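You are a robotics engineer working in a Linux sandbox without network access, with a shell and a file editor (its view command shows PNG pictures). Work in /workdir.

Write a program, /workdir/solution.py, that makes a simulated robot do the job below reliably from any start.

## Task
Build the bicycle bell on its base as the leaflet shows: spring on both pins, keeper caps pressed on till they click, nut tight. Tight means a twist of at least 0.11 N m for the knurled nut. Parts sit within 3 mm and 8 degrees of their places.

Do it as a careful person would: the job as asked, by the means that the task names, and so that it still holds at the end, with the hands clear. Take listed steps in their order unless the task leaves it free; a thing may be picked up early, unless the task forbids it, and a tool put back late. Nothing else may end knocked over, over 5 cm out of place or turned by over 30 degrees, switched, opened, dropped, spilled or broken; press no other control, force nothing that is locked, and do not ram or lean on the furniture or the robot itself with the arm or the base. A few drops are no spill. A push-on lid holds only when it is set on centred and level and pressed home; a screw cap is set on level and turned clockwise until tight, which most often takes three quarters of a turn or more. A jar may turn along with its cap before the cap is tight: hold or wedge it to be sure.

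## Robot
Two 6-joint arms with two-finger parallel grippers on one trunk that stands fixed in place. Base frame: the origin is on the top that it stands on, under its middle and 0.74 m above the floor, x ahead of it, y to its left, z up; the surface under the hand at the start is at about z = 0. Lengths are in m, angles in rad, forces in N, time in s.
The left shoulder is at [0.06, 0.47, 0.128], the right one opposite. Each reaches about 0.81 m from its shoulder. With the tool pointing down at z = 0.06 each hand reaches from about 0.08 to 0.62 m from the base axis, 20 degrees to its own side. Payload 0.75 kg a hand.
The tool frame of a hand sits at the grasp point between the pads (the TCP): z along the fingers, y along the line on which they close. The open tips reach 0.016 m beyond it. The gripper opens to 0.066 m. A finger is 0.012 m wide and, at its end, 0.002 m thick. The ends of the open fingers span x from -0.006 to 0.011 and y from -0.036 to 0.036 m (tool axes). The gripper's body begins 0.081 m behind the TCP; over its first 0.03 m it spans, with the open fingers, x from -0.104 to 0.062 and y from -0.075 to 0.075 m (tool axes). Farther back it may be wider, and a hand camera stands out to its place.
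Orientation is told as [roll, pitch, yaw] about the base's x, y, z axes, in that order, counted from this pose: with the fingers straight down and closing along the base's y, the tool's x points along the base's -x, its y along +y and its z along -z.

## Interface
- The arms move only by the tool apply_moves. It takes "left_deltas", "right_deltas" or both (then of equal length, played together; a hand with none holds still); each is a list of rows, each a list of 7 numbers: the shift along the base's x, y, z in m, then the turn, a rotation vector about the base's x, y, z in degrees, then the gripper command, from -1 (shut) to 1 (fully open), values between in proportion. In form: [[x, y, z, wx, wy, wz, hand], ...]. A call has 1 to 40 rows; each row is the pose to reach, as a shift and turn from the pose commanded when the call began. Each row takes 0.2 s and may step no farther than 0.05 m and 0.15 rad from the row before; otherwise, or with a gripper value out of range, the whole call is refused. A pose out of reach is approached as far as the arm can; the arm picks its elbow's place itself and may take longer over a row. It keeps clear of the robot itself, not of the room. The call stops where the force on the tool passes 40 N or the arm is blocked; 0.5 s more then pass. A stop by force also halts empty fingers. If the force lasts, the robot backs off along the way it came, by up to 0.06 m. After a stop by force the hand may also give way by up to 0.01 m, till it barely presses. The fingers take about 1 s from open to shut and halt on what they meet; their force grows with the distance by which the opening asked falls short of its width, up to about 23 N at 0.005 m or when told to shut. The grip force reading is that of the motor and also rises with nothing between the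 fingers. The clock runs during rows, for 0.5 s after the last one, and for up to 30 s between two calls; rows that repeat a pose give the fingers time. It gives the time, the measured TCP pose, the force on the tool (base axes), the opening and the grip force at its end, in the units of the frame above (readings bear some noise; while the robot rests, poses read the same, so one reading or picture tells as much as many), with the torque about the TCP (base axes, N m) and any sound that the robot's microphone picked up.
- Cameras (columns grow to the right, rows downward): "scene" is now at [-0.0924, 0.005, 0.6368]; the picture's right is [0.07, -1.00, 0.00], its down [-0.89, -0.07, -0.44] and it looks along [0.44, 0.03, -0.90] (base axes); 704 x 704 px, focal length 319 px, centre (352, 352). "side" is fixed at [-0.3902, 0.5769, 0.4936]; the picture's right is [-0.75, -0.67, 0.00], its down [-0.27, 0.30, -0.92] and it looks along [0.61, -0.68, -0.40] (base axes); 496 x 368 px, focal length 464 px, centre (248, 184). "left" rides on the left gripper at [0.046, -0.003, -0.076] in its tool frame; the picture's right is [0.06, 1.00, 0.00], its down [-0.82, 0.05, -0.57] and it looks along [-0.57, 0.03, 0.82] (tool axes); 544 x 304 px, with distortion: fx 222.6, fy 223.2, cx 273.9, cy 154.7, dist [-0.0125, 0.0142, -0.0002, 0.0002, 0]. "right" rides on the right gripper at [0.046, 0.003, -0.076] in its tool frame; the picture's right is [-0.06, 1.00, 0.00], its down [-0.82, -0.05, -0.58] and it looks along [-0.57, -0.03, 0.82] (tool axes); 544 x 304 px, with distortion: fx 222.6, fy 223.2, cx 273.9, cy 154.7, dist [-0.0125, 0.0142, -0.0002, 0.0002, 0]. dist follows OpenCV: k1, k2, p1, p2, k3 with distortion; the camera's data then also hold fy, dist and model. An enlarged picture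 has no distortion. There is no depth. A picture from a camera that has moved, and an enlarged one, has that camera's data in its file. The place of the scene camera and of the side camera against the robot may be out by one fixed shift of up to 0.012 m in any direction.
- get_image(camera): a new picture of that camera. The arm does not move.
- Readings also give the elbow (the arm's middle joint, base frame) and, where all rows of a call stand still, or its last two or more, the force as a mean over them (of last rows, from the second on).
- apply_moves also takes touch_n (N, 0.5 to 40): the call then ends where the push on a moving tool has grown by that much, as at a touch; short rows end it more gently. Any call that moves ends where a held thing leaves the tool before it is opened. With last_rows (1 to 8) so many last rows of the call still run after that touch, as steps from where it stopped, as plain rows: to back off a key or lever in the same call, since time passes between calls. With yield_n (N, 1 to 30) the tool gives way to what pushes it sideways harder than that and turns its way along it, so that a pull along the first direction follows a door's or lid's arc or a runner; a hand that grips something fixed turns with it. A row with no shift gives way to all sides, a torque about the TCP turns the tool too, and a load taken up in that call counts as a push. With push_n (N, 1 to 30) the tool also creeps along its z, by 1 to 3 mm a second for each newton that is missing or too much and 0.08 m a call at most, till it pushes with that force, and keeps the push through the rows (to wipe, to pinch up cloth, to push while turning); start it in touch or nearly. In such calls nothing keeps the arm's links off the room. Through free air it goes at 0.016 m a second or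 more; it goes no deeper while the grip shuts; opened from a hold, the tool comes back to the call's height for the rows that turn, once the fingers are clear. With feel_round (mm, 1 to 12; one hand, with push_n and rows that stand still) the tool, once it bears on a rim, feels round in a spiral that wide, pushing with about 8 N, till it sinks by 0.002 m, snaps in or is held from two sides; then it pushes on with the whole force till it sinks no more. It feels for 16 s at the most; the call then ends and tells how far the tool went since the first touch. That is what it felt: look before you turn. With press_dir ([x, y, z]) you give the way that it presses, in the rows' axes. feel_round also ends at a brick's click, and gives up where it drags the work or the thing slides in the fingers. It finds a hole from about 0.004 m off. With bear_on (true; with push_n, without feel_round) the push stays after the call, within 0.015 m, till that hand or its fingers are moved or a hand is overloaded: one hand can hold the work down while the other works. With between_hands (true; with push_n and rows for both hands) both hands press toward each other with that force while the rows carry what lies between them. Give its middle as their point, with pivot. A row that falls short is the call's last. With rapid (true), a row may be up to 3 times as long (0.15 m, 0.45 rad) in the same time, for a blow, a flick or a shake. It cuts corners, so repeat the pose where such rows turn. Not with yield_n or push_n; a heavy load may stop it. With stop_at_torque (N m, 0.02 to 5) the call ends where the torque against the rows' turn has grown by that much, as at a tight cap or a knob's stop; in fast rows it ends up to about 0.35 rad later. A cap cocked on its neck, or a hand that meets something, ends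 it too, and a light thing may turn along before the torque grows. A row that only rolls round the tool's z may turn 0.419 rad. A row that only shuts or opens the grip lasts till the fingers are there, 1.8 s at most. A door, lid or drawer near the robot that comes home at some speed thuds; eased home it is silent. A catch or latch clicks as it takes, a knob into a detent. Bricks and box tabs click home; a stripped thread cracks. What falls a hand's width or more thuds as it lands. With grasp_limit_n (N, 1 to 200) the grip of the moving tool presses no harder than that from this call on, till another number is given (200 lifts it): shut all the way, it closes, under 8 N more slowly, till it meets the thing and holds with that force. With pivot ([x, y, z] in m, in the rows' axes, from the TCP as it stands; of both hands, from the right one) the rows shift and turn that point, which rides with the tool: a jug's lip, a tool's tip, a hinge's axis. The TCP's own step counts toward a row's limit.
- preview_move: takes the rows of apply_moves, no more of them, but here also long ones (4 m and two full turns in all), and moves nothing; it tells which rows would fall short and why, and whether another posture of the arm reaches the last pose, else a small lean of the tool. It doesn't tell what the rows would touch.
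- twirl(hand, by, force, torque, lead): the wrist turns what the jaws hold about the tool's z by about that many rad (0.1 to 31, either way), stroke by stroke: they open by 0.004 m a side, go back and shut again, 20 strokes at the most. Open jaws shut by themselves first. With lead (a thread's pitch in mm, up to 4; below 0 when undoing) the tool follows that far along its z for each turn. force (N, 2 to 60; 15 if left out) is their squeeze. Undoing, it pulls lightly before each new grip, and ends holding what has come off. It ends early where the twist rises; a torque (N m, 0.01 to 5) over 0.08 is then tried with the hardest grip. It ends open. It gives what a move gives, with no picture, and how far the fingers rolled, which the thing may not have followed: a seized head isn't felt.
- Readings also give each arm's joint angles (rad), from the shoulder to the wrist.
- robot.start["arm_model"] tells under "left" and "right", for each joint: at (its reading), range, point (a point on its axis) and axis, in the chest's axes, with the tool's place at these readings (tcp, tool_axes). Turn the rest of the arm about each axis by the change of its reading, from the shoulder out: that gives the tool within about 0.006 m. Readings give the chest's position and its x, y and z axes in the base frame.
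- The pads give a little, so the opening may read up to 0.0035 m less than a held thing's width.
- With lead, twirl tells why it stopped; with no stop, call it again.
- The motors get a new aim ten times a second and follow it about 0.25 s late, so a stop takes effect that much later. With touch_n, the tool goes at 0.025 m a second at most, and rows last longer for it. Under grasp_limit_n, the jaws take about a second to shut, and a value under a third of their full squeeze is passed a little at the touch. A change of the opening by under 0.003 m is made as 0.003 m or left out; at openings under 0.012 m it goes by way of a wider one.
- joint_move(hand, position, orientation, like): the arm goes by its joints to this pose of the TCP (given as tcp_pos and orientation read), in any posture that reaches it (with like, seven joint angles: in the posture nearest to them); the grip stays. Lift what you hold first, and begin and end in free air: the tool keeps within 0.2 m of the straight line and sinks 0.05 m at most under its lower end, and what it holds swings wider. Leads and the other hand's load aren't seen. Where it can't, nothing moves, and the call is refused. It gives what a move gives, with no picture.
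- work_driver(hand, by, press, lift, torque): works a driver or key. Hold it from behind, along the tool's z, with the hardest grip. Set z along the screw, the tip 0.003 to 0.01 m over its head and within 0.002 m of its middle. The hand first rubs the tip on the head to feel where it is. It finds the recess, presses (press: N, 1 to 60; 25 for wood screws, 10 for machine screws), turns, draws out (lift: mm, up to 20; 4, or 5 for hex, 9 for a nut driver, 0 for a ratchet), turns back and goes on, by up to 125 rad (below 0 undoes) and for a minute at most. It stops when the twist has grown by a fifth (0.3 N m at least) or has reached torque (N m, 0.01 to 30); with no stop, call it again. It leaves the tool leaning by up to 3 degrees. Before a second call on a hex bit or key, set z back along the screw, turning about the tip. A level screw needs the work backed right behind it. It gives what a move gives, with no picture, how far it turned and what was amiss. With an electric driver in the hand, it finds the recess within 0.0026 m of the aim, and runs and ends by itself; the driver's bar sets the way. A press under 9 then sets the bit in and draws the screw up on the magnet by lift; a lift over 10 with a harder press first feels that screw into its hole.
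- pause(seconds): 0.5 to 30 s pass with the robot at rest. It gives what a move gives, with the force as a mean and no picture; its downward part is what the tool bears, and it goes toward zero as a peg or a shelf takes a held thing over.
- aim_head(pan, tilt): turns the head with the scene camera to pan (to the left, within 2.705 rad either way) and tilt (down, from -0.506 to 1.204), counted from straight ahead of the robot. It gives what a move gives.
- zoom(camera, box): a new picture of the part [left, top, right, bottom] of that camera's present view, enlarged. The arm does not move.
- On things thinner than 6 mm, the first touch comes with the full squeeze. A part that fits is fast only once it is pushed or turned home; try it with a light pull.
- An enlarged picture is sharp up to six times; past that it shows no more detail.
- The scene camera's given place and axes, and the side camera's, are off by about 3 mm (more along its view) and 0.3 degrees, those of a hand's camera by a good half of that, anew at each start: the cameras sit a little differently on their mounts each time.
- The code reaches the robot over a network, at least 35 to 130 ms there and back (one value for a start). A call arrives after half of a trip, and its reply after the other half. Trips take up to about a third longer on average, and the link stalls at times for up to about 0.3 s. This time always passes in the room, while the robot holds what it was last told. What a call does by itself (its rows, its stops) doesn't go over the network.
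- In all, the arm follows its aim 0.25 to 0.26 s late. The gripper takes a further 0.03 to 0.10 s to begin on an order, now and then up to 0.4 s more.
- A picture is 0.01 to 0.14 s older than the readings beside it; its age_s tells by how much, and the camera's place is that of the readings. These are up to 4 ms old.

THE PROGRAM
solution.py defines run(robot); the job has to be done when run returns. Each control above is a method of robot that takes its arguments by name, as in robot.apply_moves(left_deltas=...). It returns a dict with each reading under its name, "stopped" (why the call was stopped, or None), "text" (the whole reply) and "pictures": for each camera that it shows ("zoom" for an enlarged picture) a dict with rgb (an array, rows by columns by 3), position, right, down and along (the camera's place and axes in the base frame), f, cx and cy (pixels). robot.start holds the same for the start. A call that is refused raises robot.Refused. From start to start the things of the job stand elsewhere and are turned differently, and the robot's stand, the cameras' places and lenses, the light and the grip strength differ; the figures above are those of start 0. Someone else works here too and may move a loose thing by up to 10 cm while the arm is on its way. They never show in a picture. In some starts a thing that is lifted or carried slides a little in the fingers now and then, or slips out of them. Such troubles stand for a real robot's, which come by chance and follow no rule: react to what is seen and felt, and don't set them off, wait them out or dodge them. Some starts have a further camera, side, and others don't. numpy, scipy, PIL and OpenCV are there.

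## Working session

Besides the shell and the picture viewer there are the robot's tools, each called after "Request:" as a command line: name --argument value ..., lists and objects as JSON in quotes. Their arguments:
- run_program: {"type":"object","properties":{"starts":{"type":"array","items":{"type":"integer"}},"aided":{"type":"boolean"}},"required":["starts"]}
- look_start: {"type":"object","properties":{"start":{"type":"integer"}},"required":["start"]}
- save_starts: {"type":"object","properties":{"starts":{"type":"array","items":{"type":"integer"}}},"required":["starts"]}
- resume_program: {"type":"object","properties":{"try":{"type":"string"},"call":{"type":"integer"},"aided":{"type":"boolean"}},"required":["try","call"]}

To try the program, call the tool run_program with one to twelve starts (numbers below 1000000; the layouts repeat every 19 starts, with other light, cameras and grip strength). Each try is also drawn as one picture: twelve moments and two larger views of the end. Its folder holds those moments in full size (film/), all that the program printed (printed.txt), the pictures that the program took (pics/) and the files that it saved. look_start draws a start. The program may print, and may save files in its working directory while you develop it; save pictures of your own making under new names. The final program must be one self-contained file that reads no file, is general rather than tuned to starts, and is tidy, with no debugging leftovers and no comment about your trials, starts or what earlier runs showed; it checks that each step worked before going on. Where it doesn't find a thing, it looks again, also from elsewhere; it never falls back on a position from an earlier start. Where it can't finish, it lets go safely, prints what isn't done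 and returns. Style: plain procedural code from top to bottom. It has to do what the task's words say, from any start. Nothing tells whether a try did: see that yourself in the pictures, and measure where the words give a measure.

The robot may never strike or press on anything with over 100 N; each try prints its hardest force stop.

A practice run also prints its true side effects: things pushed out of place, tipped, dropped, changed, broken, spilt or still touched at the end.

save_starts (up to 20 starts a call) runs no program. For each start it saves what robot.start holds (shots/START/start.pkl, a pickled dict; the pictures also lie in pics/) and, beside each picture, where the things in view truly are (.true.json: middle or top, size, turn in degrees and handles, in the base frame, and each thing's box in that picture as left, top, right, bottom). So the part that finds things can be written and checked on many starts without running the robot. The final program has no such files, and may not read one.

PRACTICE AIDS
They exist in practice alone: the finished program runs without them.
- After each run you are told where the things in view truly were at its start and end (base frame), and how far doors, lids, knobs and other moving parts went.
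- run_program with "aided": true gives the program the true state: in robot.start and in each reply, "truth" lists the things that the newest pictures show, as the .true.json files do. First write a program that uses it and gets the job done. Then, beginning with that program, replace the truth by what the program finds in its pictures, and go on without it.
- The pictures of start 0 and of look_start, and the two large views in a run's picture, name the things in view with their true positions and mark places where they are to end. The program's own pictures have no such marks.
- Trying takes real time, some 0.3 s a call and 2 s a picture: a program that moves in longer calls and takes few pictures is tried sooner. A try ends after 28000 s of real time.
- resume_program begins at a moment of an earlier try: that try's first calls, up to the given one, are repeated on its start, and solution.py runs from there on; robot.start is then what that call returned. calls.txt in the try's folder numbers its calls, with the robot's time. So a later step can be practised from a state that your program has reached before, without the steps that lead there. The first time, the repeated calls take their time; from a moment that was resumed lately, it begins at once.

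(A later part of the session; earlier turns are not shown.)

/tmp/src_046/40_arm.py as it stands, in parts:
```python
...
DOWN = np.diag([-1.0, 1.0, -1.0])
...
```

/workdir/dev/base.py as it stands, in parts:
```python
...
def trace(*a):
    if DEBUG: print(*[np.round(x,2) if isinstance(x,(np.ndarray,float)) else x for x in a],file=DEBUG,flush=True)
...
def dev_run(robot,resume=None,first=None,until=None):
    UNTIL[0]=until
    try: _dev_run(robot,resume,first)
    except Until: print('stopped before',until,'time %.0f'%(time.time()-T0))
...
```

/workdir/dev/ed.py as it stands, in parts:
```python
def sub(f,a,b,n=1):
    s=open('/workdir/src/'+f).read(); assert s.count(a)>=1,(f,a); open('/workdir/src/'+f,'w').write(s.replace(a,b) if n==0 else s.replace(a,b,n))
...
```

```bash
cd /workdir; cat src/40_arm.py; cat src/90_run.py
```

```text
# ---------------------------------------------------------------- moving the arms
# Friction and gravity keep the tool some millimetres off its command. The offset is steady while
# the tool goes down, so exact places are reached from above, and each hand learns its offset on the way.

JOINTS = [0, 1, 3, 4, 5, 6]
DOWN = np.diag([-1.0, 1.0, -1.0])
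FULL_OPENING = 0.066
JOINT_PLAY = np.array([0.0, 0.015, 0.009, 0.0, 0.004, 0.0])
JOINT_STIFFNESS = np.array([43.0, 265.0, 227.0, 10.4, 37.0, 10.4])  # N m per rad


def new_hand(robot, name):
    model = robot.start["arm_model"][name]
    at, points = np.array(model["at"])[JOINTS], np.array(model["point"])[JOINTS]
    upper = points[2] - points[1]
    side = 1 if name == "left" else -1
    hand = dict(
        robot=robot, name=name, side=side, grip=1.0, held=None, parked=False, met=False,
        shoulder=points[1] + robot.start["chest position"], sense=np.sign(model["axis"][0][2]),
        links=(norm(upper), norm(points[4] - points[2]), norm(model["tcp"] - points[4])),
        bend=math.atan2(np.cross(model["axis"][1], UP) @ upper, upper[2]) - at[1],
        limits=np.array(model["range"])[JOINTS],
        lead=np.zeros(6), retreat=None, play=np.zeros(3), waist_play=0.0025, clicked=False, match=0.0,
        lean=np.eye(3), offset=np.zeros(3), at_bell=(np.eye(3), np.zeros(3)), tips=np.array([0, 0, 0.016]))
    take_readings(hand, robot.start)
    hand["command"] = hand["read"].copy()
    return hand


def arm_pose(hand, angles):
    """The tool's pose, the elbow and the wrist at these joint angles."""
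    upper, fore, tool = hand["links"]
    waist = turn([0, 0, hand["sense"] * angles[0]])
    elbow = hand["shoulder"] + upper * (waist @ turn([0, angles[1] + hand["bend"], 0]))[:, 2]
    axes = waist @ turn([0, angles[1] + angles[2], 0])
    wrist = elbow + fore * axes[:, 2]
    axes = axes @ turn(UP * hand["sense"] * angles[3]) @ turn([0, angles[4], 0]) @ turn(UP * hand["sense"] * angles[5])
    return pose(wrist + tool * axes[:, 2], axes), elbow, wrist


def arm_angles(hand, frame, wrist=0):
    """Joint angles for a tool pose; out of reach, the arm is stretched toward it.

    The wrist bends to the side that the sign of wrist gives, or else to that which asks less roll of the forearm."""
    upper, fore, tool = hand["links"]
    x, y, z = frame[:3, 3] - tool * frame[:3, 2] - hand["shoulder"]
    fold = math.acos(min(1.0, (x * x + y * y + z * z - upper ** 2 - fore ** 2) / (2 * upper * fore)))
    lift = math.atan2(math.hypot(x, y), z) - math.atan2(fore * math.sin(fold), upper + fore * math.cos(fold))
    waist = math.atan2(y, x)
    rest = (turn([0, 0, waist]) @ turn([0, lift + fold, 0])).T @ frame[:3, :3]
    side = math.copysign(1, wrist or rest[0, 2])
    return np.array([hand["sense"] * waist, lift - hand["bend"], fold + hand["bend"],
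                     hand["sense"] * math.atan2(side * rest[1, 2], side * rest[0, 2]),
                     side * math.acos(np.clip(rest[2, 2], -1, 1)),
                     hand["sense"] * math.atan2(side * rest[2, 1], -side * rest[2, 0])])


def angles_now(hand, frame):
    """Joint angles for a tool pose near the present one."""
    return arm_angles(hand, frame, hand["reply"][hand["name"] + "_joint angles"][5])


def strain(hand, angles):
    """How awkward a posture is: 0 when easy, infinite where the arm cannot work."""
    spare = np.minimum(angles - hand["limits"][:, 0], hand["limits"][:, 1] - angles).min()
    if spare < 0.05 or angles[2] < 0.6 or abs(angles[4]) < 0.3:
        return math.inf
    return (4 * max(0, 1.05 - angles[2]) + 4 * max(0, 0.25 - spare) + 2 * max(0, 0.8 - abs(angles[4]))
            + 0.3 * abs(angles[3]) + 2 * (angles[4] < 0) + 3 * (abs(angles[4]) < 0.4))


def take_readings(hand, reply):
    name = hand["name"]
    hand["read"] = pose(reply[name + "_tcp_pos"],
                        Rotation.from_euler("xyz", reply[name + "_orientation"]).as_matrix() @ DOWN)
    hand["opening"] = reply[name + "_gripper_width"]
    hand["reply"] = reply
    sounds = [line for line in reply["text"].splitlines() if "heard" in line]
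    hand["clicked"] |= any("snap" in line or "click" in line for line in sounds)
    trace_reply(reply)


def facing(hand, frame):
    """The turn of the waist toward a frame."""
    return turn(UP * math.atan2(*(frame[:3, 3] - hand["shoulder"])[1::-1]))


def true_tool(hand):
    """The tool's pose, corrected by what the hand's camera has shown."""
    waist = facing(hand, hand["read"])
    return pose(hand["read"][:3, 3] + hand["offset"], waist @ hand["lean"] @ waist.T @ hand["read"][:3, :3])


def correct(hand, seen, true):
    """Mends the hand's pose so that what its camera has shown at one frame lies at the true one."""
    tool, waist = true @ inverse(seen) @ true_tool(hand), facing(hand, hand["read"])
    hand["offset"] = tool[:3, 3] - hand["read"][:3, 3]
    hand["lean"] = waist.T @ tool[:3, :3] @ hand["read"][:3, :3].T @ waist


def trust_bell(hand):
    """Takes up again the corrections that the hand's camera last found at the bell."""
    hand["lean"], hand["offset"] = hand["at_bell"]


def grip_frame(hand):
    """The tool's axes, with the origin midway between the fingertips."""
    return true_tool(hand) @ pose(hand["tips"])


def as_read(hand, frame):
    """The tool pose that the readings show when the fingertips are at this frame."""
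    tool = shifted(frame @ pose(-hand["tips"]), -hand["offset"])
    waist = facing(hand, tool)
    return pose(tool[:3, 3], waist @ hand["lean"].T @ waist.T @ tool[:3, :3])


def play(hand, steps, **options):
    """Plays rows that are given as steps from the commanded pose. Tells whether they were in reach."""
    rows = np.c_[steps[:, :3], np.degrees(steps[:, 3:]), np.full(len(steps), hand["grip"])]
    reply = hand["robot"].apply_moves(**{hand["name"] + "_deltas": rows.tolist()}, **options)
    hand["command"], hand["parked"] = nudged(hand["command"], steps[-1]), False
    take_readings(hand, reply)
    if reply["stopped"]:
        hand["lead"] = np.zeros(6)
    elif "out of reach" not in reply["text"]:
        return True
    hand["command"], hand["play"] = nudged(hand["read"], hand["lead"]), np.zeros(3)
    require(not reply["stopped"] or "torque grew" in reply["stopped"], reply["stopped"])
    return False


def send(hand, commands, **options):
    """Plays commanded tool poses, with as many rows between them as the step limits need."""
    poses, last = [], hand["command"]
    for command in commands:
        step = gap(last, command)
        count = max(1, math.ceil(norm(step[:3]) / 0.045), math.ceil(norm(step[3:]) / 0.14))
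        poses += [nudged(last, step * (index + 1) / count) for index in range(count)]
        last = command
    while poses:
        steps = np.array([gap(hand["command"], item) for item in poses[:40]])
        count = len(steps) if np.linalg.norm(steps[:, 3:], axis=1).max() < 2.8 else 19
        reached, poses = play(hand, steps[:count], **options), poses[count:]
        if not reached:
            return bool(poses) and send(hand, poses, **options)
    return True


def roll(hand, angle, **options):
    """Rolls the wrist alone, clockwise as seen from the arm. Tells whether it went all the way."""
    angles = np.linspace(0, angle, math.ceil(abs(angle) / 0.39) + 1)[1:, None] if angle else np.zeros((1, 1))
    return play(hand, angles * np.r_[0, 0, 0, hand["command"][:3, 2]], **options)


def by_joints(hand, command, angles):
    """In free air, goes to a tool pose in the posture nearest to the angles. The command is then known exactly."""
    orientation = Rotation.from_matrix(command[:3, :3] @ DOWN).as_euler("xyz").tolist()
    take_readings(hand, hand["robot"].joint_move(hand=hand["name"], position=command[:3, 3].tolist(),
                                                 orientation=orientation, like=np.insert(angles, 2, 0).tolist()))
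    stopped = hand["reply"]["stopped"]
    hand["command"], hand["parked"] = hand["read"] if stopped else command, False
    require(not stopped, stopped)


def set_opening(hand, opening, **options):
    hand["grip"] = float(np.clip(2 * opening / FULL_OPENING - 1, -1, 1))
    send(hand, [hand["command"]], **options)


def learn_waist_play(hand, left_over):
    """Adapts the allowance for the waist's play to the share of a small sideways miss that a step has left over."""
    if left_over < -0.6:
        hand["waist_play"] *= 0.85
    elif left_over > 0.8 and hand["waist_play"] < 0.003:
        hand["waist_play"] *= 1.08


def sink(hand, frame, point=np.zeros(3), back=UP, last=2.0 * MM, guided=False, waits=0, stray=math.inf):
    """Brings the fingertips to a frame from the direction back, in shrinking steps, steering by the readings.

    Near the end it waits up to so many steps to get in line; where a pin guides the hand, it hardly steers.
    Gives how far short a point of the grip frame ends, or infinity if it gets farther than stray off its line."""
    goal = carry(frame, point)
    radius = (goal - hand["shoulder"]) * [1, 1, 0]
    across = unit(np.cross(UP, radius))
    # A stretched arm sinks by more than it is told for as long as its shoulder sticks.
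    swing = arm_angles(hand, shifted(hand["read"], MM * UP))[1] - arm_angles(hand, hand["read"])[1]
    excess = float(np.clip(1 + norm(radius) * swing / MM, 1, 3))
    level, step, behind, aside, free_force = None, 0.0, 0.0, 0.0, 0.0
    for _ in range(30):
        here = grip_frame(hand)
        miss, slant = goal - carry(here, point), gap(here, frame)[3:]
        height = -miss @ back
        miss = miss + height * back
        stuck = level is not None and step > 0 and level - height < 0.25 * step
        behind = 0.0 if level is None else max(0.0, behind + 0.8 * step - (level - height))
        force = back @ hand["reply"][hand["name"] + "_ft_force"]
        free_force = free_force if stuck else max(force, 4.0)
        if norm(miss) > stray:
            return math.inf
        if height < 0.4 * last:
            break
        if stuck and (behind > (7 * MM if guided else max(0.018, 0.048 * norm(radius))) or force > free_force + 12):
            send(hand, [shifted(hand["command"], behind * back)])
            return height
        step = (height if height < 1.4 * last else max(last, min(0.35 * height, 6 * MM if guided else 1))) / excess
        if waits and height < 4.5 * MM and norm(miss) > 0.7 * MM:
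            step, waits, stuck = 0.0, waits - 1, False
        if 0.5 * MM < abs(aside) < 2 * MM and not guided:
            learn_waist_play(hand, miss @ across / aside)
        aside = miss @ across
        gain = 0.0 if guided else 1.0 if level is None and height > 0.016 else 0.7 if height > 8 * MM else 0.5
        slant = slant * gain * (height > 8 * MM and norm(slant) > 0.006)
        slack = across * hand["waist_play"] * norm(radius) * np.clip(aside / (0.8 * MM), -1, 1) * (not guided)
        # While the elbow sticks, steering along the arm would only pile up.
        steer = gain * (0.3 * miss + 0.7 * aside * across if stuck else miss)
        if guided and norm(miss) > MM:
            steer = 0.5 * (miss - MM * unit(miss))
        shift = steer - step * back + slack - hand["play"] - np.cross(slant, here[:3, :3] @ (hand["tips"] + point))
        hand["play"], level = slack, height
        if not send(hand, [nudged(hand["command"], np.r_[shift, slant])] * (2 if norm(shift) > 4 * MM else 1)):
            break
        hand["lead"] = np.clip(gap(hand["read"], shifted(hand["command"], -slack)), -0.06, 0.06)
        trace('   sink %.1f' % (step * 1e3), np.array([unit(radius), across, UP]) @ (goal - carry(grip_frame(hand), point)) * 1e3, np.degrees(gap(grip_frame(hand), frame)[3:]), 'F%.0f' % (back @ hand['reply'][hand['name'] + '_ft_force']))
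    return (carry(grip_frame(hand), point) - goal) @ back


def rise(hand, distance, way=UP, share=1.0):
    """Draws the hand straight back. The joints' play is taken up first, or the tool would swing aside."""
    start, angles = grip_frame(hand), angles_now(hand, hand["read"])
    senses = np.clip((angles_now(hand, shifted(hand["read"], MM * way)) - angles) / (0.3 * MM), -1, 1)
    slack = gap(hand["read"], arm_pose(hand, angles + 2 * JOINT_PLAY * senses)[0])
    step, refusals = share * slack + np.r_[2 * MM * way, 0, 0, 0], 0
    for _ in range(14):
        refusals += not send(hand, [nudged(hand["command"], step)] * 2)
        gone = grip_frame(hand)[:3, 3] - start[:3, 3]
        done = gone @ way
        trace('   rise', gone * 1e3, np.degrees(gap(start, grip_frame(hand))[3:]), hand['reply'][hand['name'] + '_ft_force'])
        if done > distance - 2 * MM or refusals > 3:
            break
        step = np.r_[min(distance - done, max(3 * MM, 0.8 * done)) * way - 0.7 * (gone - done * way), 0, 0, 0]
    hand["lead"], hand["play"] = np.clip(gap(hand["read"], hand["command"]), -0.06, 0.06), np.zeros(3)


def retreat(hand):
    """Goes straight back to where the hand's last journey ended."""
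    if hand["retreat"] is not None and norm(hand["retreat"] - hand["read"][:3, 3]) > 8 * MM:
        way = hand["retreat"] - hand["read"][:3, 3]
        hand["retreat"] = None
        rise(hand, norm(way), unit(way))


def vertical_force(hand):
    return hand["reply"][hand["name"] + "_ft_force"][2]


def press(hand, force):
    """Presses down ever harder, till there is a click or the force is reached, and eases off again.

    Each joint is told to turn by as much as it yields under the load, so that the push stays upright."""
    start, place, angles = hand["command"], grip_frame(hand)[:3, 3], arm_angles(hand, hand["read"])
    heights = [carry(arm_pose(hand, angles + step)[0], hand["tips"])[2] for step in 1e-3 * np.eye(7, 6)]
    yields = (heights[6] - np.array(heights[:6])) / 1e-3 / JOINT_STIFFNESS
    aside = np.zeros(3)
    for load in np.arange(3, 50, 2.5):
        aside += 0.5 * (place - grip_frame(hand)[:3, 3]) * [1, 1, 0]
        command = shifted(arm_pose(hand, arm_angles(hand, start) + load * yields)[0], aside)
        if hand["clicked"] or vertical_force(hand) > force or norm(aside) > 0.02 or not send(hand, [command] * 2):
            break
        trace('   press', load, gap(start, hand['command'])[:3] * 1e3, (grip_frame(hand)[:3, 3] - place) * 1e3, hand['reply'][hand['name'] + '_ft_force'])
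    send(hand, [nudged(hand["command"], gap(hand["command"], start) * share) for share in (0.3, 0.6, 1, 1)])

# ---------------------------------------------------------------- keeping track of the things

def new_world(robot):
    hands = {name: new_hand(robot, name) for name in ("left", "right")}
    lenses = {name: lens_of(robot.start["pictures"][name], hand["read"]) for name, hand in hands.items()}
    return dict(robot=robot, hands=hands, lenses=lenses, shift=np.zeros(3), bell=None, troubled=False,
                parts=parts_in_order(), fixed=[(robot_shape(hands.values()), np.eye(4))],
                boards=[gear_board_shape(), dome_board_shape()], leaflet=leaflet_shape(),
                stand=stand_shape(), dish=dish_shape(), post=post_shape(), crown=crown_shape())


def park_both(world):
    for hand in world["hands"].values():
        park(obstacles(standing(world)), hand)
    return True


def aim_head(world, pan, tilt):
    world["robot"].aim_head(pan=pan, tilt=tilt)
    world["lenses"]["scene"] = lens_of(world["robot"].get_image(camera="scene")["pictures"]["scene"])
    view = whole_table(world)
    learn_table(world, view)
    return view


def survey(world):
    """Finds the leaflet, the stand and the boards with the scene camera, from several places if need be."""
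    park_both(world)
    before = {id(shape): frame for shape, frame in world["fixed"]}
    for pan, tilt in ((0, 1.15), (0.5, 0.9), (-0.5, 0.9)):
        view = aim_head(world, pan, tilt)
        del world["fixed"][1:]
        leaflet = before.get(id(world["leaflet"]), find_leaflet(world, view))
        if leaflet is not None:
            world["fixed"].append((world["leaflet"], leaflet))
        if world["bell"] is None:
            world["bell"] = find_stand(world, view)
            if world["bell"] is None:
                continue
            world["shift"][2], world["bell"][2, 3] = DISH_HEIGHT - world["bell"][2, 3], DISH_HEIGHT
            view = whole_table(world)
        world["fixed"].append((world["stand"], world["bell"]))
        boards = [None, None]
        for index, shape in enumerate(world["boards"]):
            boards[index] = find_board(world, view, shape, before.get(id(shape)))
            if boards[index] is not None:
                world["fixed"].append((shape, boards[index]))
        if all(board is not None for board in boards):
            break
    require(world["bell"] is not None, "the stand was not found")
    return boards


def place_on_boards(world, boards):
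    for part in world["parts"]:
        if part["rest"] and boards[part["rest"][0]] is not None:
            part["peg"] = boards[part["rest"][0]] @ pose(np.array(part["rest"][1:]) * MM)
            if part["pegged"]:
                part["frame"], part["sure"] = part["peg"], True


def meet_bell(world, hand):
    """Takes a hand's first look at the bell, which tells how that hand truly leans."""
    for distance in (0.085, 0.11, 0.14):
        try:
            if look_from(world, [hand], world["bell"][:3, 3], distance):
                sight_bell(world, hand, True)
                hand["met"] = True
                return
        except Mishap as mishap:
            print("Looking at the bell again:", mishap)


def search_dish(world, part, side):
    """Seeks a part in the dish with a hand's camera. Gives its frame and the likeness."""
    sighting = look_from(world, world["hands"].values(), world["bell"][:3, 3], 0.08, side)
    if not sighting or part_of(world, "dome")["built"]:
        return None, 0.0
    sight_bell(world, sighting[0], True)
    return seek_in_dish(world, part, sighting[0])


def search_near(world, part, point, side):
    sighting = look_from(world, world["hands"].values(), point, 0.13, side)
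    return seek_in(world, part, sighting[1]) if sighting else (None, 0.0)


def search(world, part):
    """Seeks a part with the scene camera, and then with the hands' cameras."""
    park_both(world)
    part["frame"] = None
    frame, like = best_of(*(seek_in(world, part, view) for view in table_views(world)))
    ways = sorted((world["bell"][:3, :3] @ spun(z=yaw)[:3, 0] for yaw in (90, 270, 180, 0)), key=lambda way: -way[0])
    middle, carried = carry(world["bell"], [0.03, 0, 0.01 - DISH_HEIGHT]), part["carried"]
    looks = [(0.45, search_near, part["peg"][:3, 3], None)] if part["pegged"] and part["peg"] is not None else []
    looks += [(0.7, search_dish, None)] * carried
    looks += [(0.45, search_near, middle + 0.05 * way, way) for way in ways]
    looks += [(0.45, search_dish, way) for way in ways[::3]] * carried
    looks += [(0.3, search_near, np.array([x, y, 0.01]), None)
              for y in (0.12, -0.12, 0.33, -0.33) for x in (0.12, 0.33)]
    for enough, look, *where in looks:
        if like < enough:
            frame, like = best_of((frame, like), look(world, part, *where))
    if like < 0.3 and part["decoys"]:
        # Nothing else is left, so the likeliest of the things that were turned down gets another chance.
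        frame, like = best_of((frame, like), *part["decoys"])
        part["decoys"], part["doubt"] = [], 0.7 * part["doubt"]
    require(like > 0.2, "it was not found")
    part["frame"], part["sure"] = frame, False


def inspect(world, part):
    """Makes sure, from close by, that a thing is the part and how it lies. In doubt, it looks again from elsewhere."""
    middle, lying = carry(part["frame"], part["middle"]), part["frame"]
    # How far the spring has rolled shows only when it is seen lengthwise.
    side, best = lying[:3, 0] if part["kind"] == "spring" else None, (lying, 0.0)
    for reach in (0.016, 0.03):
        sighting = look_from(world, world["hands"].values(), middle, 0.07, side)
        if not sighting:
            break
        hand, view = sighting
        frame, like = identify(world, part, hand["name"], middle, reach)
        shift = (middle - carry(frame, part["middle"])) * [1, 1, 0]
        if norm(shift) < 0.012 and not view["placed"]:
            hand["offset"], frame = hand["offset"] + shift, shifted(frame, shift)
        best = best_of(best, (frame, like))
        if like > 0.42:
            break
        side = turn(UP * 2) @ unit((view["frame"][:3, 3] - middle) * [1, 1, 0])
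    if best[1] < part["doubt"]:
        part["decoys"].append((lying, best[1]))
        part["frame"] = None
        raise Mishap("what was taken for it is something else")
    part.update(frame=best[0], sure=True, rough=best[1] == BY_RIBS_ALONE, pegged=on_peg(part, best[0]), decoys=[])


def find_again(world, part):
    """Finds a part that is not where it was. Its board may have been moved, or else the part alone."""
    place_on_boards(world, survey(world))
    search(world, part)


# ---------------------------------------------------------------- the job

def recover(world):
    """After a mishap, frees the hands: a part that is still held is put down."""
    for hand in world["hands"].values():
        part = hand["held"]
        if hand["parked"]:
            continue
        if part:
            send(hand, [hand["command"]] * 3)
        if part and not grips(hand, hand["span"]):
            part["over_bell"] = norm((grip_frame(hand) - world["bell"])[:2, 3]) < 0.05
            part["frame"], hand["held"] = None, None
        if not hand["held"] and hand["grip"] == -1:
            set_opening(hand, max(0.0125, hand["opening"] + 0.006), grasp_limit_n=200)
        retreat(hand)
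        if hand["held"]:
            put_down(world, hand)


def fell_home(world, part):
    """Whether a part that was lost over the bell has fallen onto its own seat."""
    sighting = look_from(world, world["hands"].values(), seat_of(world, part)[:3, 3], 0.075)
    part["frame"] = seat_of(world, part)
    part["built"] = bool(sighting and seen_seated(world, sighting[0], part))
    part["frame"] = part["frame"] if part["built"] else None
    return part["built"]


def make_sure(world, part):
    if part["frame"] is None:
        find_again(world, part)
    if not part["sure"]:
        inspect(world, part)


def awkward(part):
    """Whether it is the loose spring, and its eyes stand on edge, were not made out or have twice failed to hold."""
    return may_roll(part) and (lean_of(part["frame"]) > 65 or part["rough"] or len(part["failed"]) > 1)


def relay(world, part):
    """Sets a part down where it can be taken better or, if no hand can take it, pushes it there."""
    hopeful = len(part["failed"]) < 4 + may_roll(part)
    plan = hopeful and plan_relay(world, part)[1]
    pinch = hopeful and part["kind"] == "spring" and (awkward(part) or not plan) and plan_pinch(world, part)
    if pinch:
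        trace('== pinch', pinch[0]['name'], 180 - lean_of(pinch[2]))
        fish_out(world, part, *pinch)
    elif plan:
        trace('== relay', part['name'], plan['hand']['name'], np.degrees(math.atan2(plan['grip'][2, 0], -plan['grip'][2, 2])))
        pick(world, part, plan)
        put_down(world, plan["hand"])
    else:
        part["sure"], part["failed"] = False, []
        push = plan_shove(world, part)
        require(push, "no hand can take it")
        trace('== shove', part['name'], push[0]['name'], push[2])
        shove(world, part, *push)


def make_way(world, nut):
    """Moves the nut at once if the dome would hem it in later. Tells whether that is settled."""
    trace_checkpoint(world, 'way')
    if nut["frame"] is None or norm((nut["frame"] - world["bell"])[:2, 3]) > 0.1:
        return True
    make_sure(world, nut)
    dome = nut["host"]
    lying, dome["frame"] = dome["frame"], seat_of(world, dome)
    cost, dome["frame"] = plan_direct(world, nut)[0], lying
    if cost > 4:
        relay(world, nut)
    return True


def bring_to_seat(world, part):
    """Takes a part to its seat or, if no grip leads there, a step of the way."""
    if part["frame"] is None and part["over_bell"] and fell_home(world, part):
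        return
    make_sure(world, part)
    plan = None if awkward(part) else plan_direct(world, part)[1]
    if plan is None:
        relay(world, part)
        return
    trace('== plan', part['name'], plan['hand']['name'], np.degrees(math.atan2(plan['grip'][2, 0], -plan['grip'][2, 2])))
    if part["kind"] == "dome":
        rehearse(world, part, plan)
    pick(world, part, plan)
    plan["hand"]["turn"] = plan["seat_turn"]
    seat(world, plan["hand"])


def make_fast(world, part):
    """Does what a part needs once it is on its seat."""
    if part["kind"] == "cap" and not part["fast"]:
        press_on(world, part)
    if part["kind"] == "nut":
        screw_on(world, part)


def finished(part):
    return part["fast"] if part["kind"] in ("cap", "nut") else part["built"]


def fit_on(world, part):
    """One try at fitting a part. Tells whether it is done."""
    trace_checkpoint(world, part['name'])
    if part["kind"] == "spring" and abs(askew(world, part["host"])) > STRAIGHT:
        centre_lever(world, part["host"])
    if not part["built"]:
        bring_to_seat(world, part)
    if part["built"]:
        make_fast(world, part)
    return finished(part)


def persist(world, what, tries, step, *arguments):
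    """Repeats a step till it tells that it is done. After a mishap, the hands are freed first."""
    for _ in range(tries):
        try:
            if world["troubled"]:
                recover(world)
                world["troubled"] = False
            if step(world, *arguments):
                return True
        except (Mishap, world["robot"].Refused) as mishap:
            print("Trouble with the %s: %s" % (what, mishap))
            trace('MISHAP', what, mishap)
            world["troubled"] = True
    return False


def prepare(world):
    """Finds the things, and learns how each hand truly stands."""
    place_on_boards(world, survey(world))
    for hand in world["hands"].values():
        sight_fingers(world, hand)
    views = table_views(world)
    for part in world["parts"]:
        if part["frame"] is None:
            frame, like = best_of(*(seek_in(world, part, view) for view in views))
            part["frame"] = frame if like > 0.3 else None
    for hand in world["hands"].values():
        meet_bell(world, hand)
    for part in world["parts"]:
        if part["frame"] is None:
            persist(world, part["name"], 1, search, part)
    return True


def run(robot):
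    world = new_world(robot)
    if persist(world, "survey", 3, prepare):
        persist(world, "nut", 8, make_way, part_of(world, "nut"))
        for part in world["parts"]:
            if part["kind"] == "dome":
                persist(world, "rotor", 7, turn_straight, part_of(world, "rotor"))
                persist(world, "lever", 4, centre_lever, part_of(world, "lever"))
            if not persist(world, part["name"], 24, fit_on, part):
                break
    persist(world, "arms", 3, park_both)
    undone = [part["name"] for part in world["parts"] if not finished(part)]
    print("Not done: " + ", ".join(undone) if undone else "The bell is built.")
```

```bash
cd /workdir; cat runs/046_start122/printed.txt; cut -c1-260 runs/046_start122/calls.txt | sed -n 1,400p | awk 'NR>60' | head -150
```

```text
Trouble with the nut: it lay too near the mast
Trouble with the nut: it found no way there; nothing moved
Trouble with the nut: it found no way there; nothing moved
Trouble with the nut: it found no way there; nothing moved
Trouble with the nut: it found no way there; nothing moved
Trouble with the nut: it found no way there; nothing moved
Trouble with the nut: it found no way there; nothing moved
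Trouble with the nut: it found no way there; nothing moved
Trouble with the lever: it found no way there; nothing moved
Trouble with the lever: it found no way there; nothing moved
Trouble with the lever: it found no way there; nothing moved
Trouble with the lever: it found no way there; nothing moved
Trouble with the lever: it found no way there; nothing moved
Trouble with the lever: it found no way there; nothing moved
Trouble with the lever: it found no way there; nothing moved
Trouble with the lever: it found no way there; nothing moved
Trouble with the lever: it found no way there; nothing moved
Trouble with the lever: it found no way there; nothing moved
Trouble with the lever: it found no way there; nothing moved
Trouble with the lever: it found no way there; nothing moved
Trouble with the lever: it found no way there; nothing moved
Trouble with the lever: it found no way there; nothing moved
Trouble with the lever: it found no way there; nothing moved
Trouble with the lever: it found no way there; nothing moved
Trouble with the lever: it found no way there; nothing moved
Trouble with the lever: it found no way there; nothing moved
Trouble with the lever: it found no way there; nothing moved
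Trouble with the lever: it found no way there; nothing moved
Trouble with the lever: it found no way there; nothing moved
Trouble with the lever: it found no way there; nothing moved
Trouble with the lever: it found no way there; nothing moved
Trouble with the lever: it found no way there; nothing moved
Trouble with the arms: it found no way there; nothing moved
Trouble with the arms: it found no way there; nothing moved
Trouble with the arms: it found no way there; nothing moved
Not done: lever, spring, gear, rotor, first ring, second ring, first cap, second cap, dome, nut
61 92.1 s apply_moves
62 92.9 s apply_moves
63 93.7 s apply_moves
64 94.6 s apply_moves
65 94.7 s zoom
66 95.7 s apply_moves
67 96.5 s apply_moves
68 97.5 s apply_moves
69 98.5 s apply_moves
70 99.4 s apply_moves
71 100.4 s apply_moves
72 101.4 s apply_moves
73 102.6 s apply_moves
74 103.6 s apply_moves
75 104.5 s apply_moves
76 104.6 s zoom
77 105.8 s apply_moves
78 106.7 s apply_moves
79 107.5 s apply_moves
80 108.3 s apply_moves
81 109.1 s apply_moves
82 109.9 s apply_moves
83 110.6 s apply_moves
84 111.4 s apply_moves
85 112.2 s apply_moves
86 113.0 s apply_moves
87 113.8 s apply_moves
88 114.5 s apply_moves
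89 115.3 s apply_moves
90 116.1 s apply_moves
91 116.9 s apply_moves
92 117.7 s apply_moves
93 118.6 s apply_moves
94 119.6 s apply_moves
95 120.6 s apply_moves
96 121.6 s apply_moves
97 122.5 s apply_moves
98 123.5 s apply_moves
99 124.5 s apply_moves
100 125.5 s apply_moves
101 126.5 s apply_moves
102 128.3 s apply_moves
103 132.4 s apply_moves
104 133.4 s joint_move
105 134.3 s joint_move
106 135.5 s joint_move
107 136.4 s joint_move
108 137.3 s joint_move
109 140.5 s apply_moves
110 140.5 s zoom
111 141.4 s zoom
112 152.9 s apply_moves
113 158.8 s apply_moves
114 159.7 s joint_move
115 160.7 s joint_move
116 162.6 s joint_move
117 163.8 s joint_move
118 164.6 s joint_move
119 166.6 s apply_moves
120 166.7 s zoom
121 167.4 s zoom
122 168.5 s apply_moves
123 169.5 s apply_moves
124 170.5 s apply_moves
125 171.6 s apply_moves
126 172.5 s apply_moves
127 172.6 s zoom
128 173.9 s apply_moves
129 174.9 s apply_moves
130 175.9 s apply_moves
131 176.9 s apply_moves
132 177.7 s apply_moves
133 178.6 s apply_moves
134 179.3 s apply_moves
135 179.4 s zoom
136 180.5 s apply_moves
137 181.3 s apply_moves
138 182.1 s apply_moves
139 182.8 s apply_moves
140 183.8 s apply_moves
141 184.8 s apply_moves
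142 184.9 s zoom
143 185.9 s apply_moves
144 186.9 s apply_moves
145 187.9 s apply_moves
146 188.9 s apply_moves
147 189.9 s apply_moves
148 190.8 s apply_moves
149 191.8 s apply_moves
150 191.9 s zoom
151 203.7 s apply_moves
152 204.5 s joint_move
153 205.3 s joint_move
154 206.3 s joint_move
155 207.6 s apply_moves
156 212.0 s joint_move
157 212.8 s joint_move
158 213.6 s joint_move
159 214.5 s joint_move
160 215.3 s joint_move
161 216.1 s joint_move
162 216.9 s joint_move
163 217.8 s joint_move
164 218.6 s joint_move
165 219.5 s joint_move
166 220.5 s joint_move
167 221.7 s apply_moves
168 226.1 s joint_move
169 226.9 s joint_move
170 227.7 s joint_move
171 228.5 s joint_move
172 229.3 s joint_move
173 230.1 s joint_move
174 230.9 s joint_move
175 231.7 s joint_move
176 232.5 s joint_move
177 233.3 s joint_move
178 234.1 s joint_move
179 235.3 s apply_moves
180 239.6 s joint_move
181 240.4 s joint_move
182 241.2 s joint_move
183 242.0 s joint_move
184 242.8 s joint_move
185 243.6 s joint_move
186 244.4 s joint_move
187 245.2 s joint_move
188 246.0 s joint_move
189 246.8 s joint_move
190 247.6 s joint_move
191 248.9 s apply_moves
192 253.3 s joint_move
193 254.1 s joint_move
194 254.9 s joint_move
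195 255.7 s joint_move
196 256.5 s joint_move
197 257.3 s joint_move
198 258.1 s joint_move
199 258.9 s joint_move
200 259.7 s joint_move
201 260.5 s joint_move
202 261.4 s joint_move
203 262.7 s apply_moves
204 267.2 s joint_move
205 268.0 s joint_move
206 268.8 s joint_move
207 269.6 s joint_move
208 270.4 s joint_move
209 271.2 s joint_move
210 272.0 s joint_move
```

```bash
cd /workdir; cat dev/base.py; cat dev/stub.py; grep -n "def put_down" -A45 src/80_act.py; grep -n "def plan_relay" -A50 src/70_plan.py
```

```text
import sys,glob,pickle,json,time
sys.path.insert(0,'/workdir/dev')
from mont import mont
for _f in sorted(glob.glob('/workdir/src/*.py')): exec(compile(open(_f).read(),_f,'exec'))
np.set_printoptions(precision=3,suppress=True,linewidth=170)
def overlay(view,items,covers=(),k=2,crop=None):
    im=cv2.resize(view['rgb'],None,fx=k,fy=k,interpolation=cv2.INTER_CUBIC)
    for j,(shape,frame) in enumerate(items):
        _,_,px,_=seen_edges(shape,frame,view,covers)
        for u,v in px: cv2.circle(im,(int(((u+.5)*k-.5)*16),int(((v+.5)*k-.5)*16)),12,[(0,255,0),(255,0,255),(0,255,255),(255,255,0)][j%4],-1,cv2.LINE_AA,4)
    return im
def loadpic(f):
    c=json.load(open(f.replace('.png','.json'))); c={k:(np.array(v) if isinstance(v,list) else v) for k,v in c.items()}
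    c['rgb']=cv2.imread(f)[...,::-1].copy(); return prepared(c)
DEBUG=None
def trace(*a):
    if DEBUG: print(*[np.round(x,2) if isinstance(x,(np.ndarray,float)) else x for x in a],file=DEBUG,flush=True)
VIEWS=[0]
def trace_view(name,view,items,covers=()):
    if DEBUG:
        import os; os.makedirs('v',exist_ok=True); VIEWS[0]+=1; trace('  [v%d %s]'%(VIEWS[0],name))
        cv2.imwrite('v/%03d_%s.jpg'%(VIEWS[0],name),overlay(view,items,covers,k=2 if view['rgb'].shape[1]<600 else 1)[...,::-1],[1,88])
        pickle.dump(dict(view={k:view[k] for k in('f','cx','cy','frame','camera')},rgb=cv2.imencode('.png',view['rgb'])[1],frames=[f for _,f in items],covers=[(len(c[0]['points']),c[1],c[2]) for c in covers]),open('v/%03d.pkl'%VIEWS[0],'wb'))
def trace_reply(reply):
    if DEBUG:
        L=[l for l in reply.get('text','').split('\n') if not l.startswith(('left_','right_','clock','chest','head pan','left joints allow','right joints allow','stops so far')) and l.strip()]
        if L or reply.get('stopped'): trace('  REPLY',reply.get('stopped'),' | '.join(L)[:600])
class Count:
    def __init__(s,r,n=0): s.r=r; s.start=r.start; s.Refused=r.Refused; s.n=n
    def __getattr__(s,n):
        def f(**k):
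            s.n+=1; return getattr(s.r,n)(**k)
        return f
def checkpoint(w,label,extra=None):
    r=w['robot']; w['robot']=None
    for h in w['hands'].values(): h['robot']=None; h['reply']={k:v for k,v in h['reply'].items() if k!='pictures'}
    pickle.dump((w,extra),open('ck_%d.pkl'%r.n,'wb')); w['robot']=r
    for h in w['hands'].values(): h['robot']=r
    trace('#### checkpoint',r.n,label,'t=%.0f'%(time.time()-T0))
def restore(robot,run,n):
    w,extra=pickle.load(open(glob.glob('/workdir/runs/%s*/ck_%d.pkl'%(run,n))[0],'rb')); w['robot']=Count(robot,n); w.setdefault('troubled',False); w['fixed'][0]=(robot_shape(w['hands'].values()),np.eye(4))
    for h in w['hands'].values(): h['robot']=w['robot']; h.setdefault('retreat',None); h.setdefault('met',True); h['at_bell']=h['at_bell'] if isinstance(h['at_bell'],tuple) else (h['lean'],h['at_bell'])
    for p,f in zip(w['parts'],parts_in_order()):
        for k in ('period','yaws','shape','drop','slack','band','floor','entry','width','squeeze','shallows','least_tilt','swing'): p[k]=f[k]
        p['colour']=f['colour']; p.setdefault('pegged',bool(p['rest'])); p['rest']=f['rest']; F=[F for sh,F in w['fixed'] if f['rest'] and sh is w['boards'][f['rest'][0]]]; p.setdefault('peg',F[0]@pose(np.array(f['rest'][1:])*MM) if F else None)
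        p.setdefault('failed',[]); p.setdefault('rough',False); p.setdefault('carried',True); p.setdefault('over_bell',False); p.setdefault('doubt',.33); p.setdefault('fast',p['built'] and p['kind']=='cap')
    return w
T0=time.time()
DEG=np.array([1e3,1e3,1e3,57.3,57.3,57.3])
def trace_truth(w,part):
    if DEBUG and 'truth' in w['robot'].start:
        T=w['robot'].get_image(camera='scene').get('truth') or []; T+=w['robot'].get_image(camera=[h for h in w['hands'].values() if not h['parked']][0]['name']).get('truth') or []
        T={(t['name'],tuple(t['centre'])):t for t in T if np.hypot(*(np.array(t['centre'][:2])-w['bell'][:2,3]))<.06}
        trace('  TRUTH bell yaw %.1f'%yaw_of(w['bell']),'; '.join('%s %s z%s y%.0f t%.0f'%(t['name'].split()[-1],t['centre'][:2],t['foot_top_z'],t['yaw'],t['tilt']) for t in T.values()))
class Until(BaseException): pass
UNTIL=[None]
def trace_checkpoint(w,label):
    if label==UNTIL[0]: checkpoint(w,label); raise Until()
    if DEBUG and not any(p['name']==label and p['built'] and (p['fast'] or p['kind'] not in('cap','nut')) for p in w['parts']): checkpoint(w,label)
_run=run
def dev_run(robot,resume=None,first=None,until=None):
    UNTIL[0]=until
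    try: _dev_run(robot,resume,first)
    except Until: print('stopped before',until,'time %.0f'%(time.time()-T0))
def _dev_run(robot,resume=None,first=None):
    global DEBUG,new_world,prepare,make_way
    DEBUG=open('dbg.txt','w')
    if resume:
        w=restore(robot,*resume); new_world=lambda r:w; make_way=(lambda *a:True) if w['parts'][0]['built'] else make_way; prepare=lambda w:(first and first(w),True)[1]; _run(w['robot'])
    else: _run(Count(robot))
    print('time %.0f'%(time.time()-T0))
def trace_route(blocks,hand,route):
    if DEBUG:
        R=[min(travel_room(blocks,hand,a) for a in np.linspace(p,q,int(length_of(p,q)/.04)+2)) for p,q in zip(route,route[1:])]
        trace('  travel',hand['name'],len(route),np.round(np.array(R)*1e3),np.round(np.array([travel_room(blocks,hand,route[0]),travel_room(blocks,hand,route[-1])])*1e3))
def trace_identify(world,part,view,spot,reach,frame,like):
    if not DEBUG: return
    T=[t for t in TRUTH.values() if t['name'].split()[-1]==part['kind']]; c=carry(frame,part['middle'])
    t=min(T,key=lambda t:norm(np.array(t['centre'][:2])-c[:2]),default=None)
    trace('  identify',part['name'],view['camera'],np.round(c*1e3),round(lean_of(frame)),like,*(['| true',np.round(np.array(t['centre'])*1e3),t['tilt']] if t else []))
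    hand=world['hands'].get(view['camera'])
    pickle.dump(dict(n=VIEWS[0],part=part['name'],spot=spot,reach=reach,truth=T,like=like,frame=frame,bell=world['bell'],fixed=[(len(s['solids']),len(s['points']),F) for s,F in world['fixed']],
        parts=[{k:p[k] for k in('frame','built','rest','pegged')} for p in world['parts']],table=world['lenses'][view['camera']]['table'],finger=hand and (hand['opening'],grip_frame(hand))),open('v/id_%03d.pkl'%VIEWS[0],'wb'))
TRUTH={}
CHAOS=dict(p=0,arm=None,left=0,rng=None,world=None,done={})
def _count_getattr(s,n):
    def f(**k):
        s.n+=1; C=CHAOS; w=C['world']; drop=False
        if n=='apply_moves' and C['p'] and w:
            key=[q for q in k if q.endswith('_deltas')][0]; h=w['hands'][key[:-7]]
            if h['held'] is None: C['arm']=None
            elif C['arm'] is None and len(k[key])>8:
                C['arm']=h['held']['name']; C['left']=-1
                if C['rng'].random()<C['p'] and not C['done'].get(C['arm']) and C['arm'] in C['kinds']: C['left']=0 if C['rng'].random()<C.get('early',.6) else int(C['rng'].integers(1,16))
            if C['arm'] and C['left']>=0:
                if C['left']==0:
                    R=k[key]; i=int(C['rng'].integers(0,len(R))); R=(R+[R[-1]]*3)[:min(40,i+4)]; g=min(1,2*(h['opening']+.012)/.066-1)
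                    k[key]=[r[:6]+[g if j>=i else r[6]] for j,r in enumerate(R)]; drop=True; C['done'][C['arm']]=1
                C['left']-=1
        r=getattr(s.r,n)(**k)
        if drop:
            s.n+=1; r=dict(s.r.apply_moves(**{key:[[0]*6+[-1]]*3})); r['stopped']='CHAOS the held thing left the tool'; trace('CHAOS drop',C['arm'],r[key[:-7]+'_tcp_pos'])
        T=r.get('truth') or []
        for name in {t['name'] for t in T}:
            new=[t for t in T if t['name']==name]
            if len(new)>1 or name.split()[-1] not in('ring','cap'):
                for q in [q for q in TRUTH if q[0]==name]: del TRUTH[q]
            for t in new: TRUTH[name,tuple(t['centre'])]=t
        return r
    return f
Count.__getattr__=_count_getattr
def chaos_run(robot,p,kinds=None,tries=7):
    global new_world,persist
    _nw,_ps=new_world,persist
    def new_world(r):
        CHAOS['world']=_nw(r); return CHAOS['world']
    def persist(world,what,n,step,*a):
        ok=_ps(world,what,min(n,tries),step,*a)
        if not ok and step is fit_on:
            trace('GIVEUP',what); print('GIVEUP',what); a[0]['frame']=None
            return what not in('lever','rotor','dome')
        return ok
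    CHAOS.update(p=p,kinds=kinds or [q['name'] for q in parts_in_order()],rng=np.random.default_rng(int(abs(robot.start['left_tcp_pos'][0])*1e4+abs(robot.start['right_tcp_pos'][2])*1e5)))
    dev_run(robot)
FEAT={}
RIB=[]
exec(open('/workdir/dev/base.py').read())
def run(robot): dev_run(robot)
308:def put_down(world, hand, rolls=(0,)):
309-    """Sets the held part down at a free place, rolled back by the first of these angles that the hand can."""
310-    part, blocks = hand["held"], obstacles(standing(world))
311-    trust_bell(hand)
312-    spots, place = free_spots(world, blocks, part), None
313-    for angle in rolls:
314-        if place is None:
315-            grip = inverse(hand["hold"] @ spun(x=angle))
316-            place = plan_place(blocks, spots, hand, part, grip, hand["span"], True)[1]
317-    require(place is not None, "there is no place to put it down")
318-    frame = place @ grip
319-    trace('  put down', place[:3, 3] * 1e3, lean_of(place))
320-    bring(world, hand, shifted(frame, HOVER * UP))
321-    sink(hand, shifted(frame, 0.011 * UP), last=4 * MM)
322-    short = sink(hand, shifted(frame, -0.012 * UP), guided=True)
323-    trace('  short', short * 1e3)
324-    hand["offset"] = hand["offset"] + (0.012 - short) * UP
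325-    let_go(world, hand, HOVER, 0.5)
326-    part["sure"] = False
327-
328-
329-def reach_for(world, part, hand, frame, opening):
330-    """Brings the fingertips, along their length, to a frame beside or around a loose part."""
331-    back = -frame[:3, 2]
332-    trust_bell(hand)
333-    set_opening(hand, opening, grasp_limit_n=200)
334-    bring(world, hand, shifted(frame, 2 * HOVER * back))
335-    sight_surroundings(world, hand, zoom_on(world, hand["name"]))
336-    for reach, height, last in ((0.015, 0.03, 5 * MM), (4 * MM, 0.012, 3 * MM), (2 * MM, 0.0, 2 * MM)):
337-        if frame[2, 3] > DISH_HEIGHT - 0.01 and height:
338-            sight_bell(world, hand, reach > 0.01)
339-        if part["kind"] != "spring" or not follow_coil(world, hand, part, reach):
340-            follow_part(world, hand, part, reach)
341-        short = sink(hand, shifted(frame, height * back), back=back, last=last)
342-        require(short < 4.5 * MM, "the fingers did not get down to it")
343-
344-
345-def fish_out(world, spring, hand, grip, frame):
346-    """Takes the spring across its coil, and sets it down in the open with its eyes as level as can be."""
347-    spring["failed"].append((hand["name"], frame))
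348-    spring["sure"] = False
349-    reach_for(world, spring, hand, frame @ pose([0, 0, 1.5 * MM]), COIL_OPENING)
350-    set_opening(hand, 0.0, grasp_limit_n=spring["squeeze"])
351-    trace('  shut', hand['opening'] * 1e3)
352-    take_hold(hand, spring, COIL_WIDTH, inverse(grip))
353-    rise(hand, 2 * HOVER, -frame[:3, 2])
238:def plan_relay(world, part):
239-    """The best way of taking a part to set it down where it can be taken better."""
240-    around, others = obstacles(standing(world)), obstacles(standing(world, part))
241-    spots = free_spots(world, others, part)
242-    tilts = (116, -116, 128, -128, 140, -140) if lean_of(part["frame"]) > 135 else range(-72, 73, 6)
243-
244-    def finish_cost(choice):
245-        hand, grip = choice
246-        pick_cost, plan = plan_pick(world, around, hand, part, grip)
247-        return pick_cost + (plan_place(others, spots, hand, part, grip, part["width"])[0] if plan else 0), plan
248-
249-    options = [(0.3 * cost, (hand, grip)) for hand in world["hands"].values() for cost, grip in grips_for(part, tilts)]
250-    return cheapest(options, finish_cost)
251-
252-
253-def plan_pinch(world, spring):
254-    """A hand, a grip and a grip frame for taking the spring across its coil, which needs the least room."""
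255-    blocks, options = obstacles(standing(world, spring)), []
256-    unrolled = spring["frame"] @ spun(x=-roll_of(spring["frame"]))
257-    ways = itertools.product((0, 5, -5, 9, -9), (0, 180), range(-48, 49, 6), (0, 15, -15, 30, -30))
258-    for hand, (offset, yaw, tilt, sway) in itertools.product(world["hands"].values(), ways):
259-        along, grip = pose([offset * MM, 0, 0]), grip_on(spring, yaw, tilt, 0.5 * MM)
260-        frame = unrolled @ along @ spun(z=sway) @ grip
261-        cost = (tilt / 35) ** 2 + (sway / 20) ** 2 + abs(offset) / 10 + failure_cost(spring, hand, frame)
262-        options.append((cost, (hand, along @ grip, frame)))
263-
264-    def finish_cost(choice):
265-        hand, _, frame = choice
266-        cost = reach_cost(hand, frame, HOVER) + mast_cost(frame, COIL_OPENING)
267-        if cost == math.inf or not shows(world, hand, shifted(frame, -0.02 * frame[:3, 2]), spring["frame"][:3, 3]):
268-            return math.inf, None
269-        return cost + room_cost(blocks, hand, frame, COIL_OPENING, -frame[:3, 2], 2 * HOVER), choice
270-
271-    return cheapest(options, finish_cost)[1]
272-
273-
274-def crowding(blocks, part, spot, level):
275-    """How much stands beside and above a part that lies at a spot."""
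276-    beside = room_for(blocks, round_points(*spot, part["radius"] + 0.01, level + 4 * MM, 12))
277-    above = room_for(blocks, np.array([[*spot, z] for z in (0.06, 0.08, 0.11)]))
278-    return 0.3 * (beside < 0).sum() + 100 * max(0, 0.045 - above.min())
279-
280-
281-def plan_shove(world, part):
282-    """A hand, a grip frame and a shift with which the shut fingertips push a hemmed-in part into the open."""
283-    others, around = obstacles(standing(world, part)), obstacles(standing(world))
284-    skin, middle = obstacles([(part["shape"], part["frame"])])["points"], carry(part["frame"], part["middle"])
285-    level, options = skin[:, 2].min(), []
286-    slants = [(0, 0), *itertools.product((12, 24, 36, 48), range(0, 360, 30))]
287-    for heading in range(0, 360, 15):
288-        way = spun(z=heading)[:3, 0]
```

```bash
cd /workdir; ls runs/046_start122 runs/046_start122/pics | head -60; grep -n "travel(\|by_joints(" src/*.py; cat dev/ed.py; cat dev/build.py
```

```text
runs/046_start122:
calls.txt
film
film.png
pics
printed.txt
solution.py

runs/046_start122/pics:
000_left.json
000_left.png
000_right.json
000_right.png
000_scene.json
000_scene.png
000_side.json
000_side.png
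005_scene.json
005_scene.png
006_zoom.json
006_zoom.png
007_zoom.json
007_zoom.png
008_zoom.json
008_zoom.png
009_zoom.json
009_zoom.png
010_zoom.json
010_zoom.png
011_zoom.json
011_zoom.png
012_zoom.json
012_zoom.png
013_zoom.json
013_zoom.png
014_zoom.json
014_zoom.png
015_zoom.json
015_zoom.png
016_zoom.json
016_zoom.png
017_zoom.json
017_zoom.png
018_zoom.json
018_zoom.png
019_zoom.json
019_zoom.png
021_zoom.json
021_zoom.png
022_zoom.json
022_zoom.png
023_zoom.json
023_zoom.png
024_zoom.json
024_zoom.png
025_zoom.json
025_zoom.png
030_zoom.json
030_zoom.png
031_zoom.json
src/40_arm.py:157:def by_joints(hand, command, angles):
src/50_clear.py:153:def travel(blocks, hand, frame):
src/50_clear.py:172:                by_joints(hand, pose(command[:3, 3], arm_pose(hand, angles)[0][:3, :3]), angles)
src/50_clear.py:181:        travel(blocks, hand, pose([*hand["shoulder"][:2] + [0.2, 0], 0.23], DOWN))
src/80_act.py:213:    travel(obstacles(standing(world)), hand, frame)
src/80_act.py:609:    by_joints(hand, hand["command"], angles_now(hand, hand["command"]))
def sub(f,a,b,n=1):
    s=open('/workdir/src/'+f).read(); assert s.count(a)>=1,(f,a); open('/workdir/src/'+f,'w').write(s.replace(a,b) if n==0 else s.replace(a,b,n))
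def between(f,a,b,new):
    s=open('/workdir/src/'+f).read(); i=s.index(a); j=s.index(b,i) if b else len(s); open('/workdir/src/'+f,'w').write(s[:i]+new+s[j:])
import glob,re,ast,sys
out=[]
for f in sorted(glob.glob('/workdir/src/*.py')):
    out+= [l for l in open(f).read().rstrip('\n').split('\n') if not re.match(r'\s*trace(_\w+)?\(',l)]+['','']
s='\n'.join(out); s=re.sub(r'\n{4,}','\n\n\n',s).rstrip('\n')+'\n'
s=re.sub(r'\n{2,}(# -{20,})',r'\n\n\n\1',s)
t=ast.parse(s)
# unused / undefined names
import builtins
top={n.name for n in t.body if isinstance(n,(ast.FunctionDef,ast.ClassDef))}|{x.id for n in t.body if isinstance(n,ast.Assign) for x in ast.walk(n) if isinstance(x,ast.Name) and isinstance(x.ctx,ast.Store)}|{(a.asname or a.name) for n in t.body if isinstance(n,(ast.Import,ast.ImportFrom)) for a in n.names}
loads={x.id for x in ast.walk(t) if isinstance(x,ast.Name) and isinstance(x.ctx,ast.Load)}
print('unused top:',top-loads-{'run'})
for n in t.body:
    if isinstance(n,ast.FunctionDef):
        st={x.id for x in ast.walk(n) if isinstance(x,ast.Name) and isinstance(x.ctx,ast.Store)}|{x.arg for x in ast.walk(n) if isinstance(x,ast.arg)}|{x.name for x in ast.walk(n) if isinstance(x,(ast.FunctionDef,ast.ExceptHandler)) and x is not n and x.name}
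        ld={x.id for x in ast.walk(n) if isinstance(x,ast.Name) and isinstance(x.ctx,ast.Load)}
        if st-ld-{'_'}: print('unused in',n.name,st-ld-{'_'})
        if ld-st-top-set(dir(builtins)): print('UNDEFINED in',n.name,ld-st-top-set(dir(builtins)))
        if st&top: print('shadow in',n.name,st&top)
print('lines',s.count('\n'),'long',sum(len(l)>125 for l in s.split('\n')))
open(sys.argv[1] if len(sys.argv)>1 else '/tmp/final.py','w').write(s)
```

```bash
cd /workdir; python - <<'E'
exec(open('dev/ed.py').read())
sub('40_arm.py','''    orientation = Rotation.from_matrix(command[:3, :3] @ DOWN).as_euler("xyz").tolist()
''','''    orientation = Rotation.from_matrix(command[:3, :3] @ DOWN).as_euler("xyz").tolist()
    trace('   joints', np.array(hand['reply'][hand['name'] + '_joint angles']), '->', angles, command[:3, 3] * 1e3, np.array(orientation))
''')
E
cat > solution.py <<'E'
exec(open('/workdir/dev/base.py').read())
def run(robot): dev_run(robot, until='lever')
E
```

```text
(no output)
```

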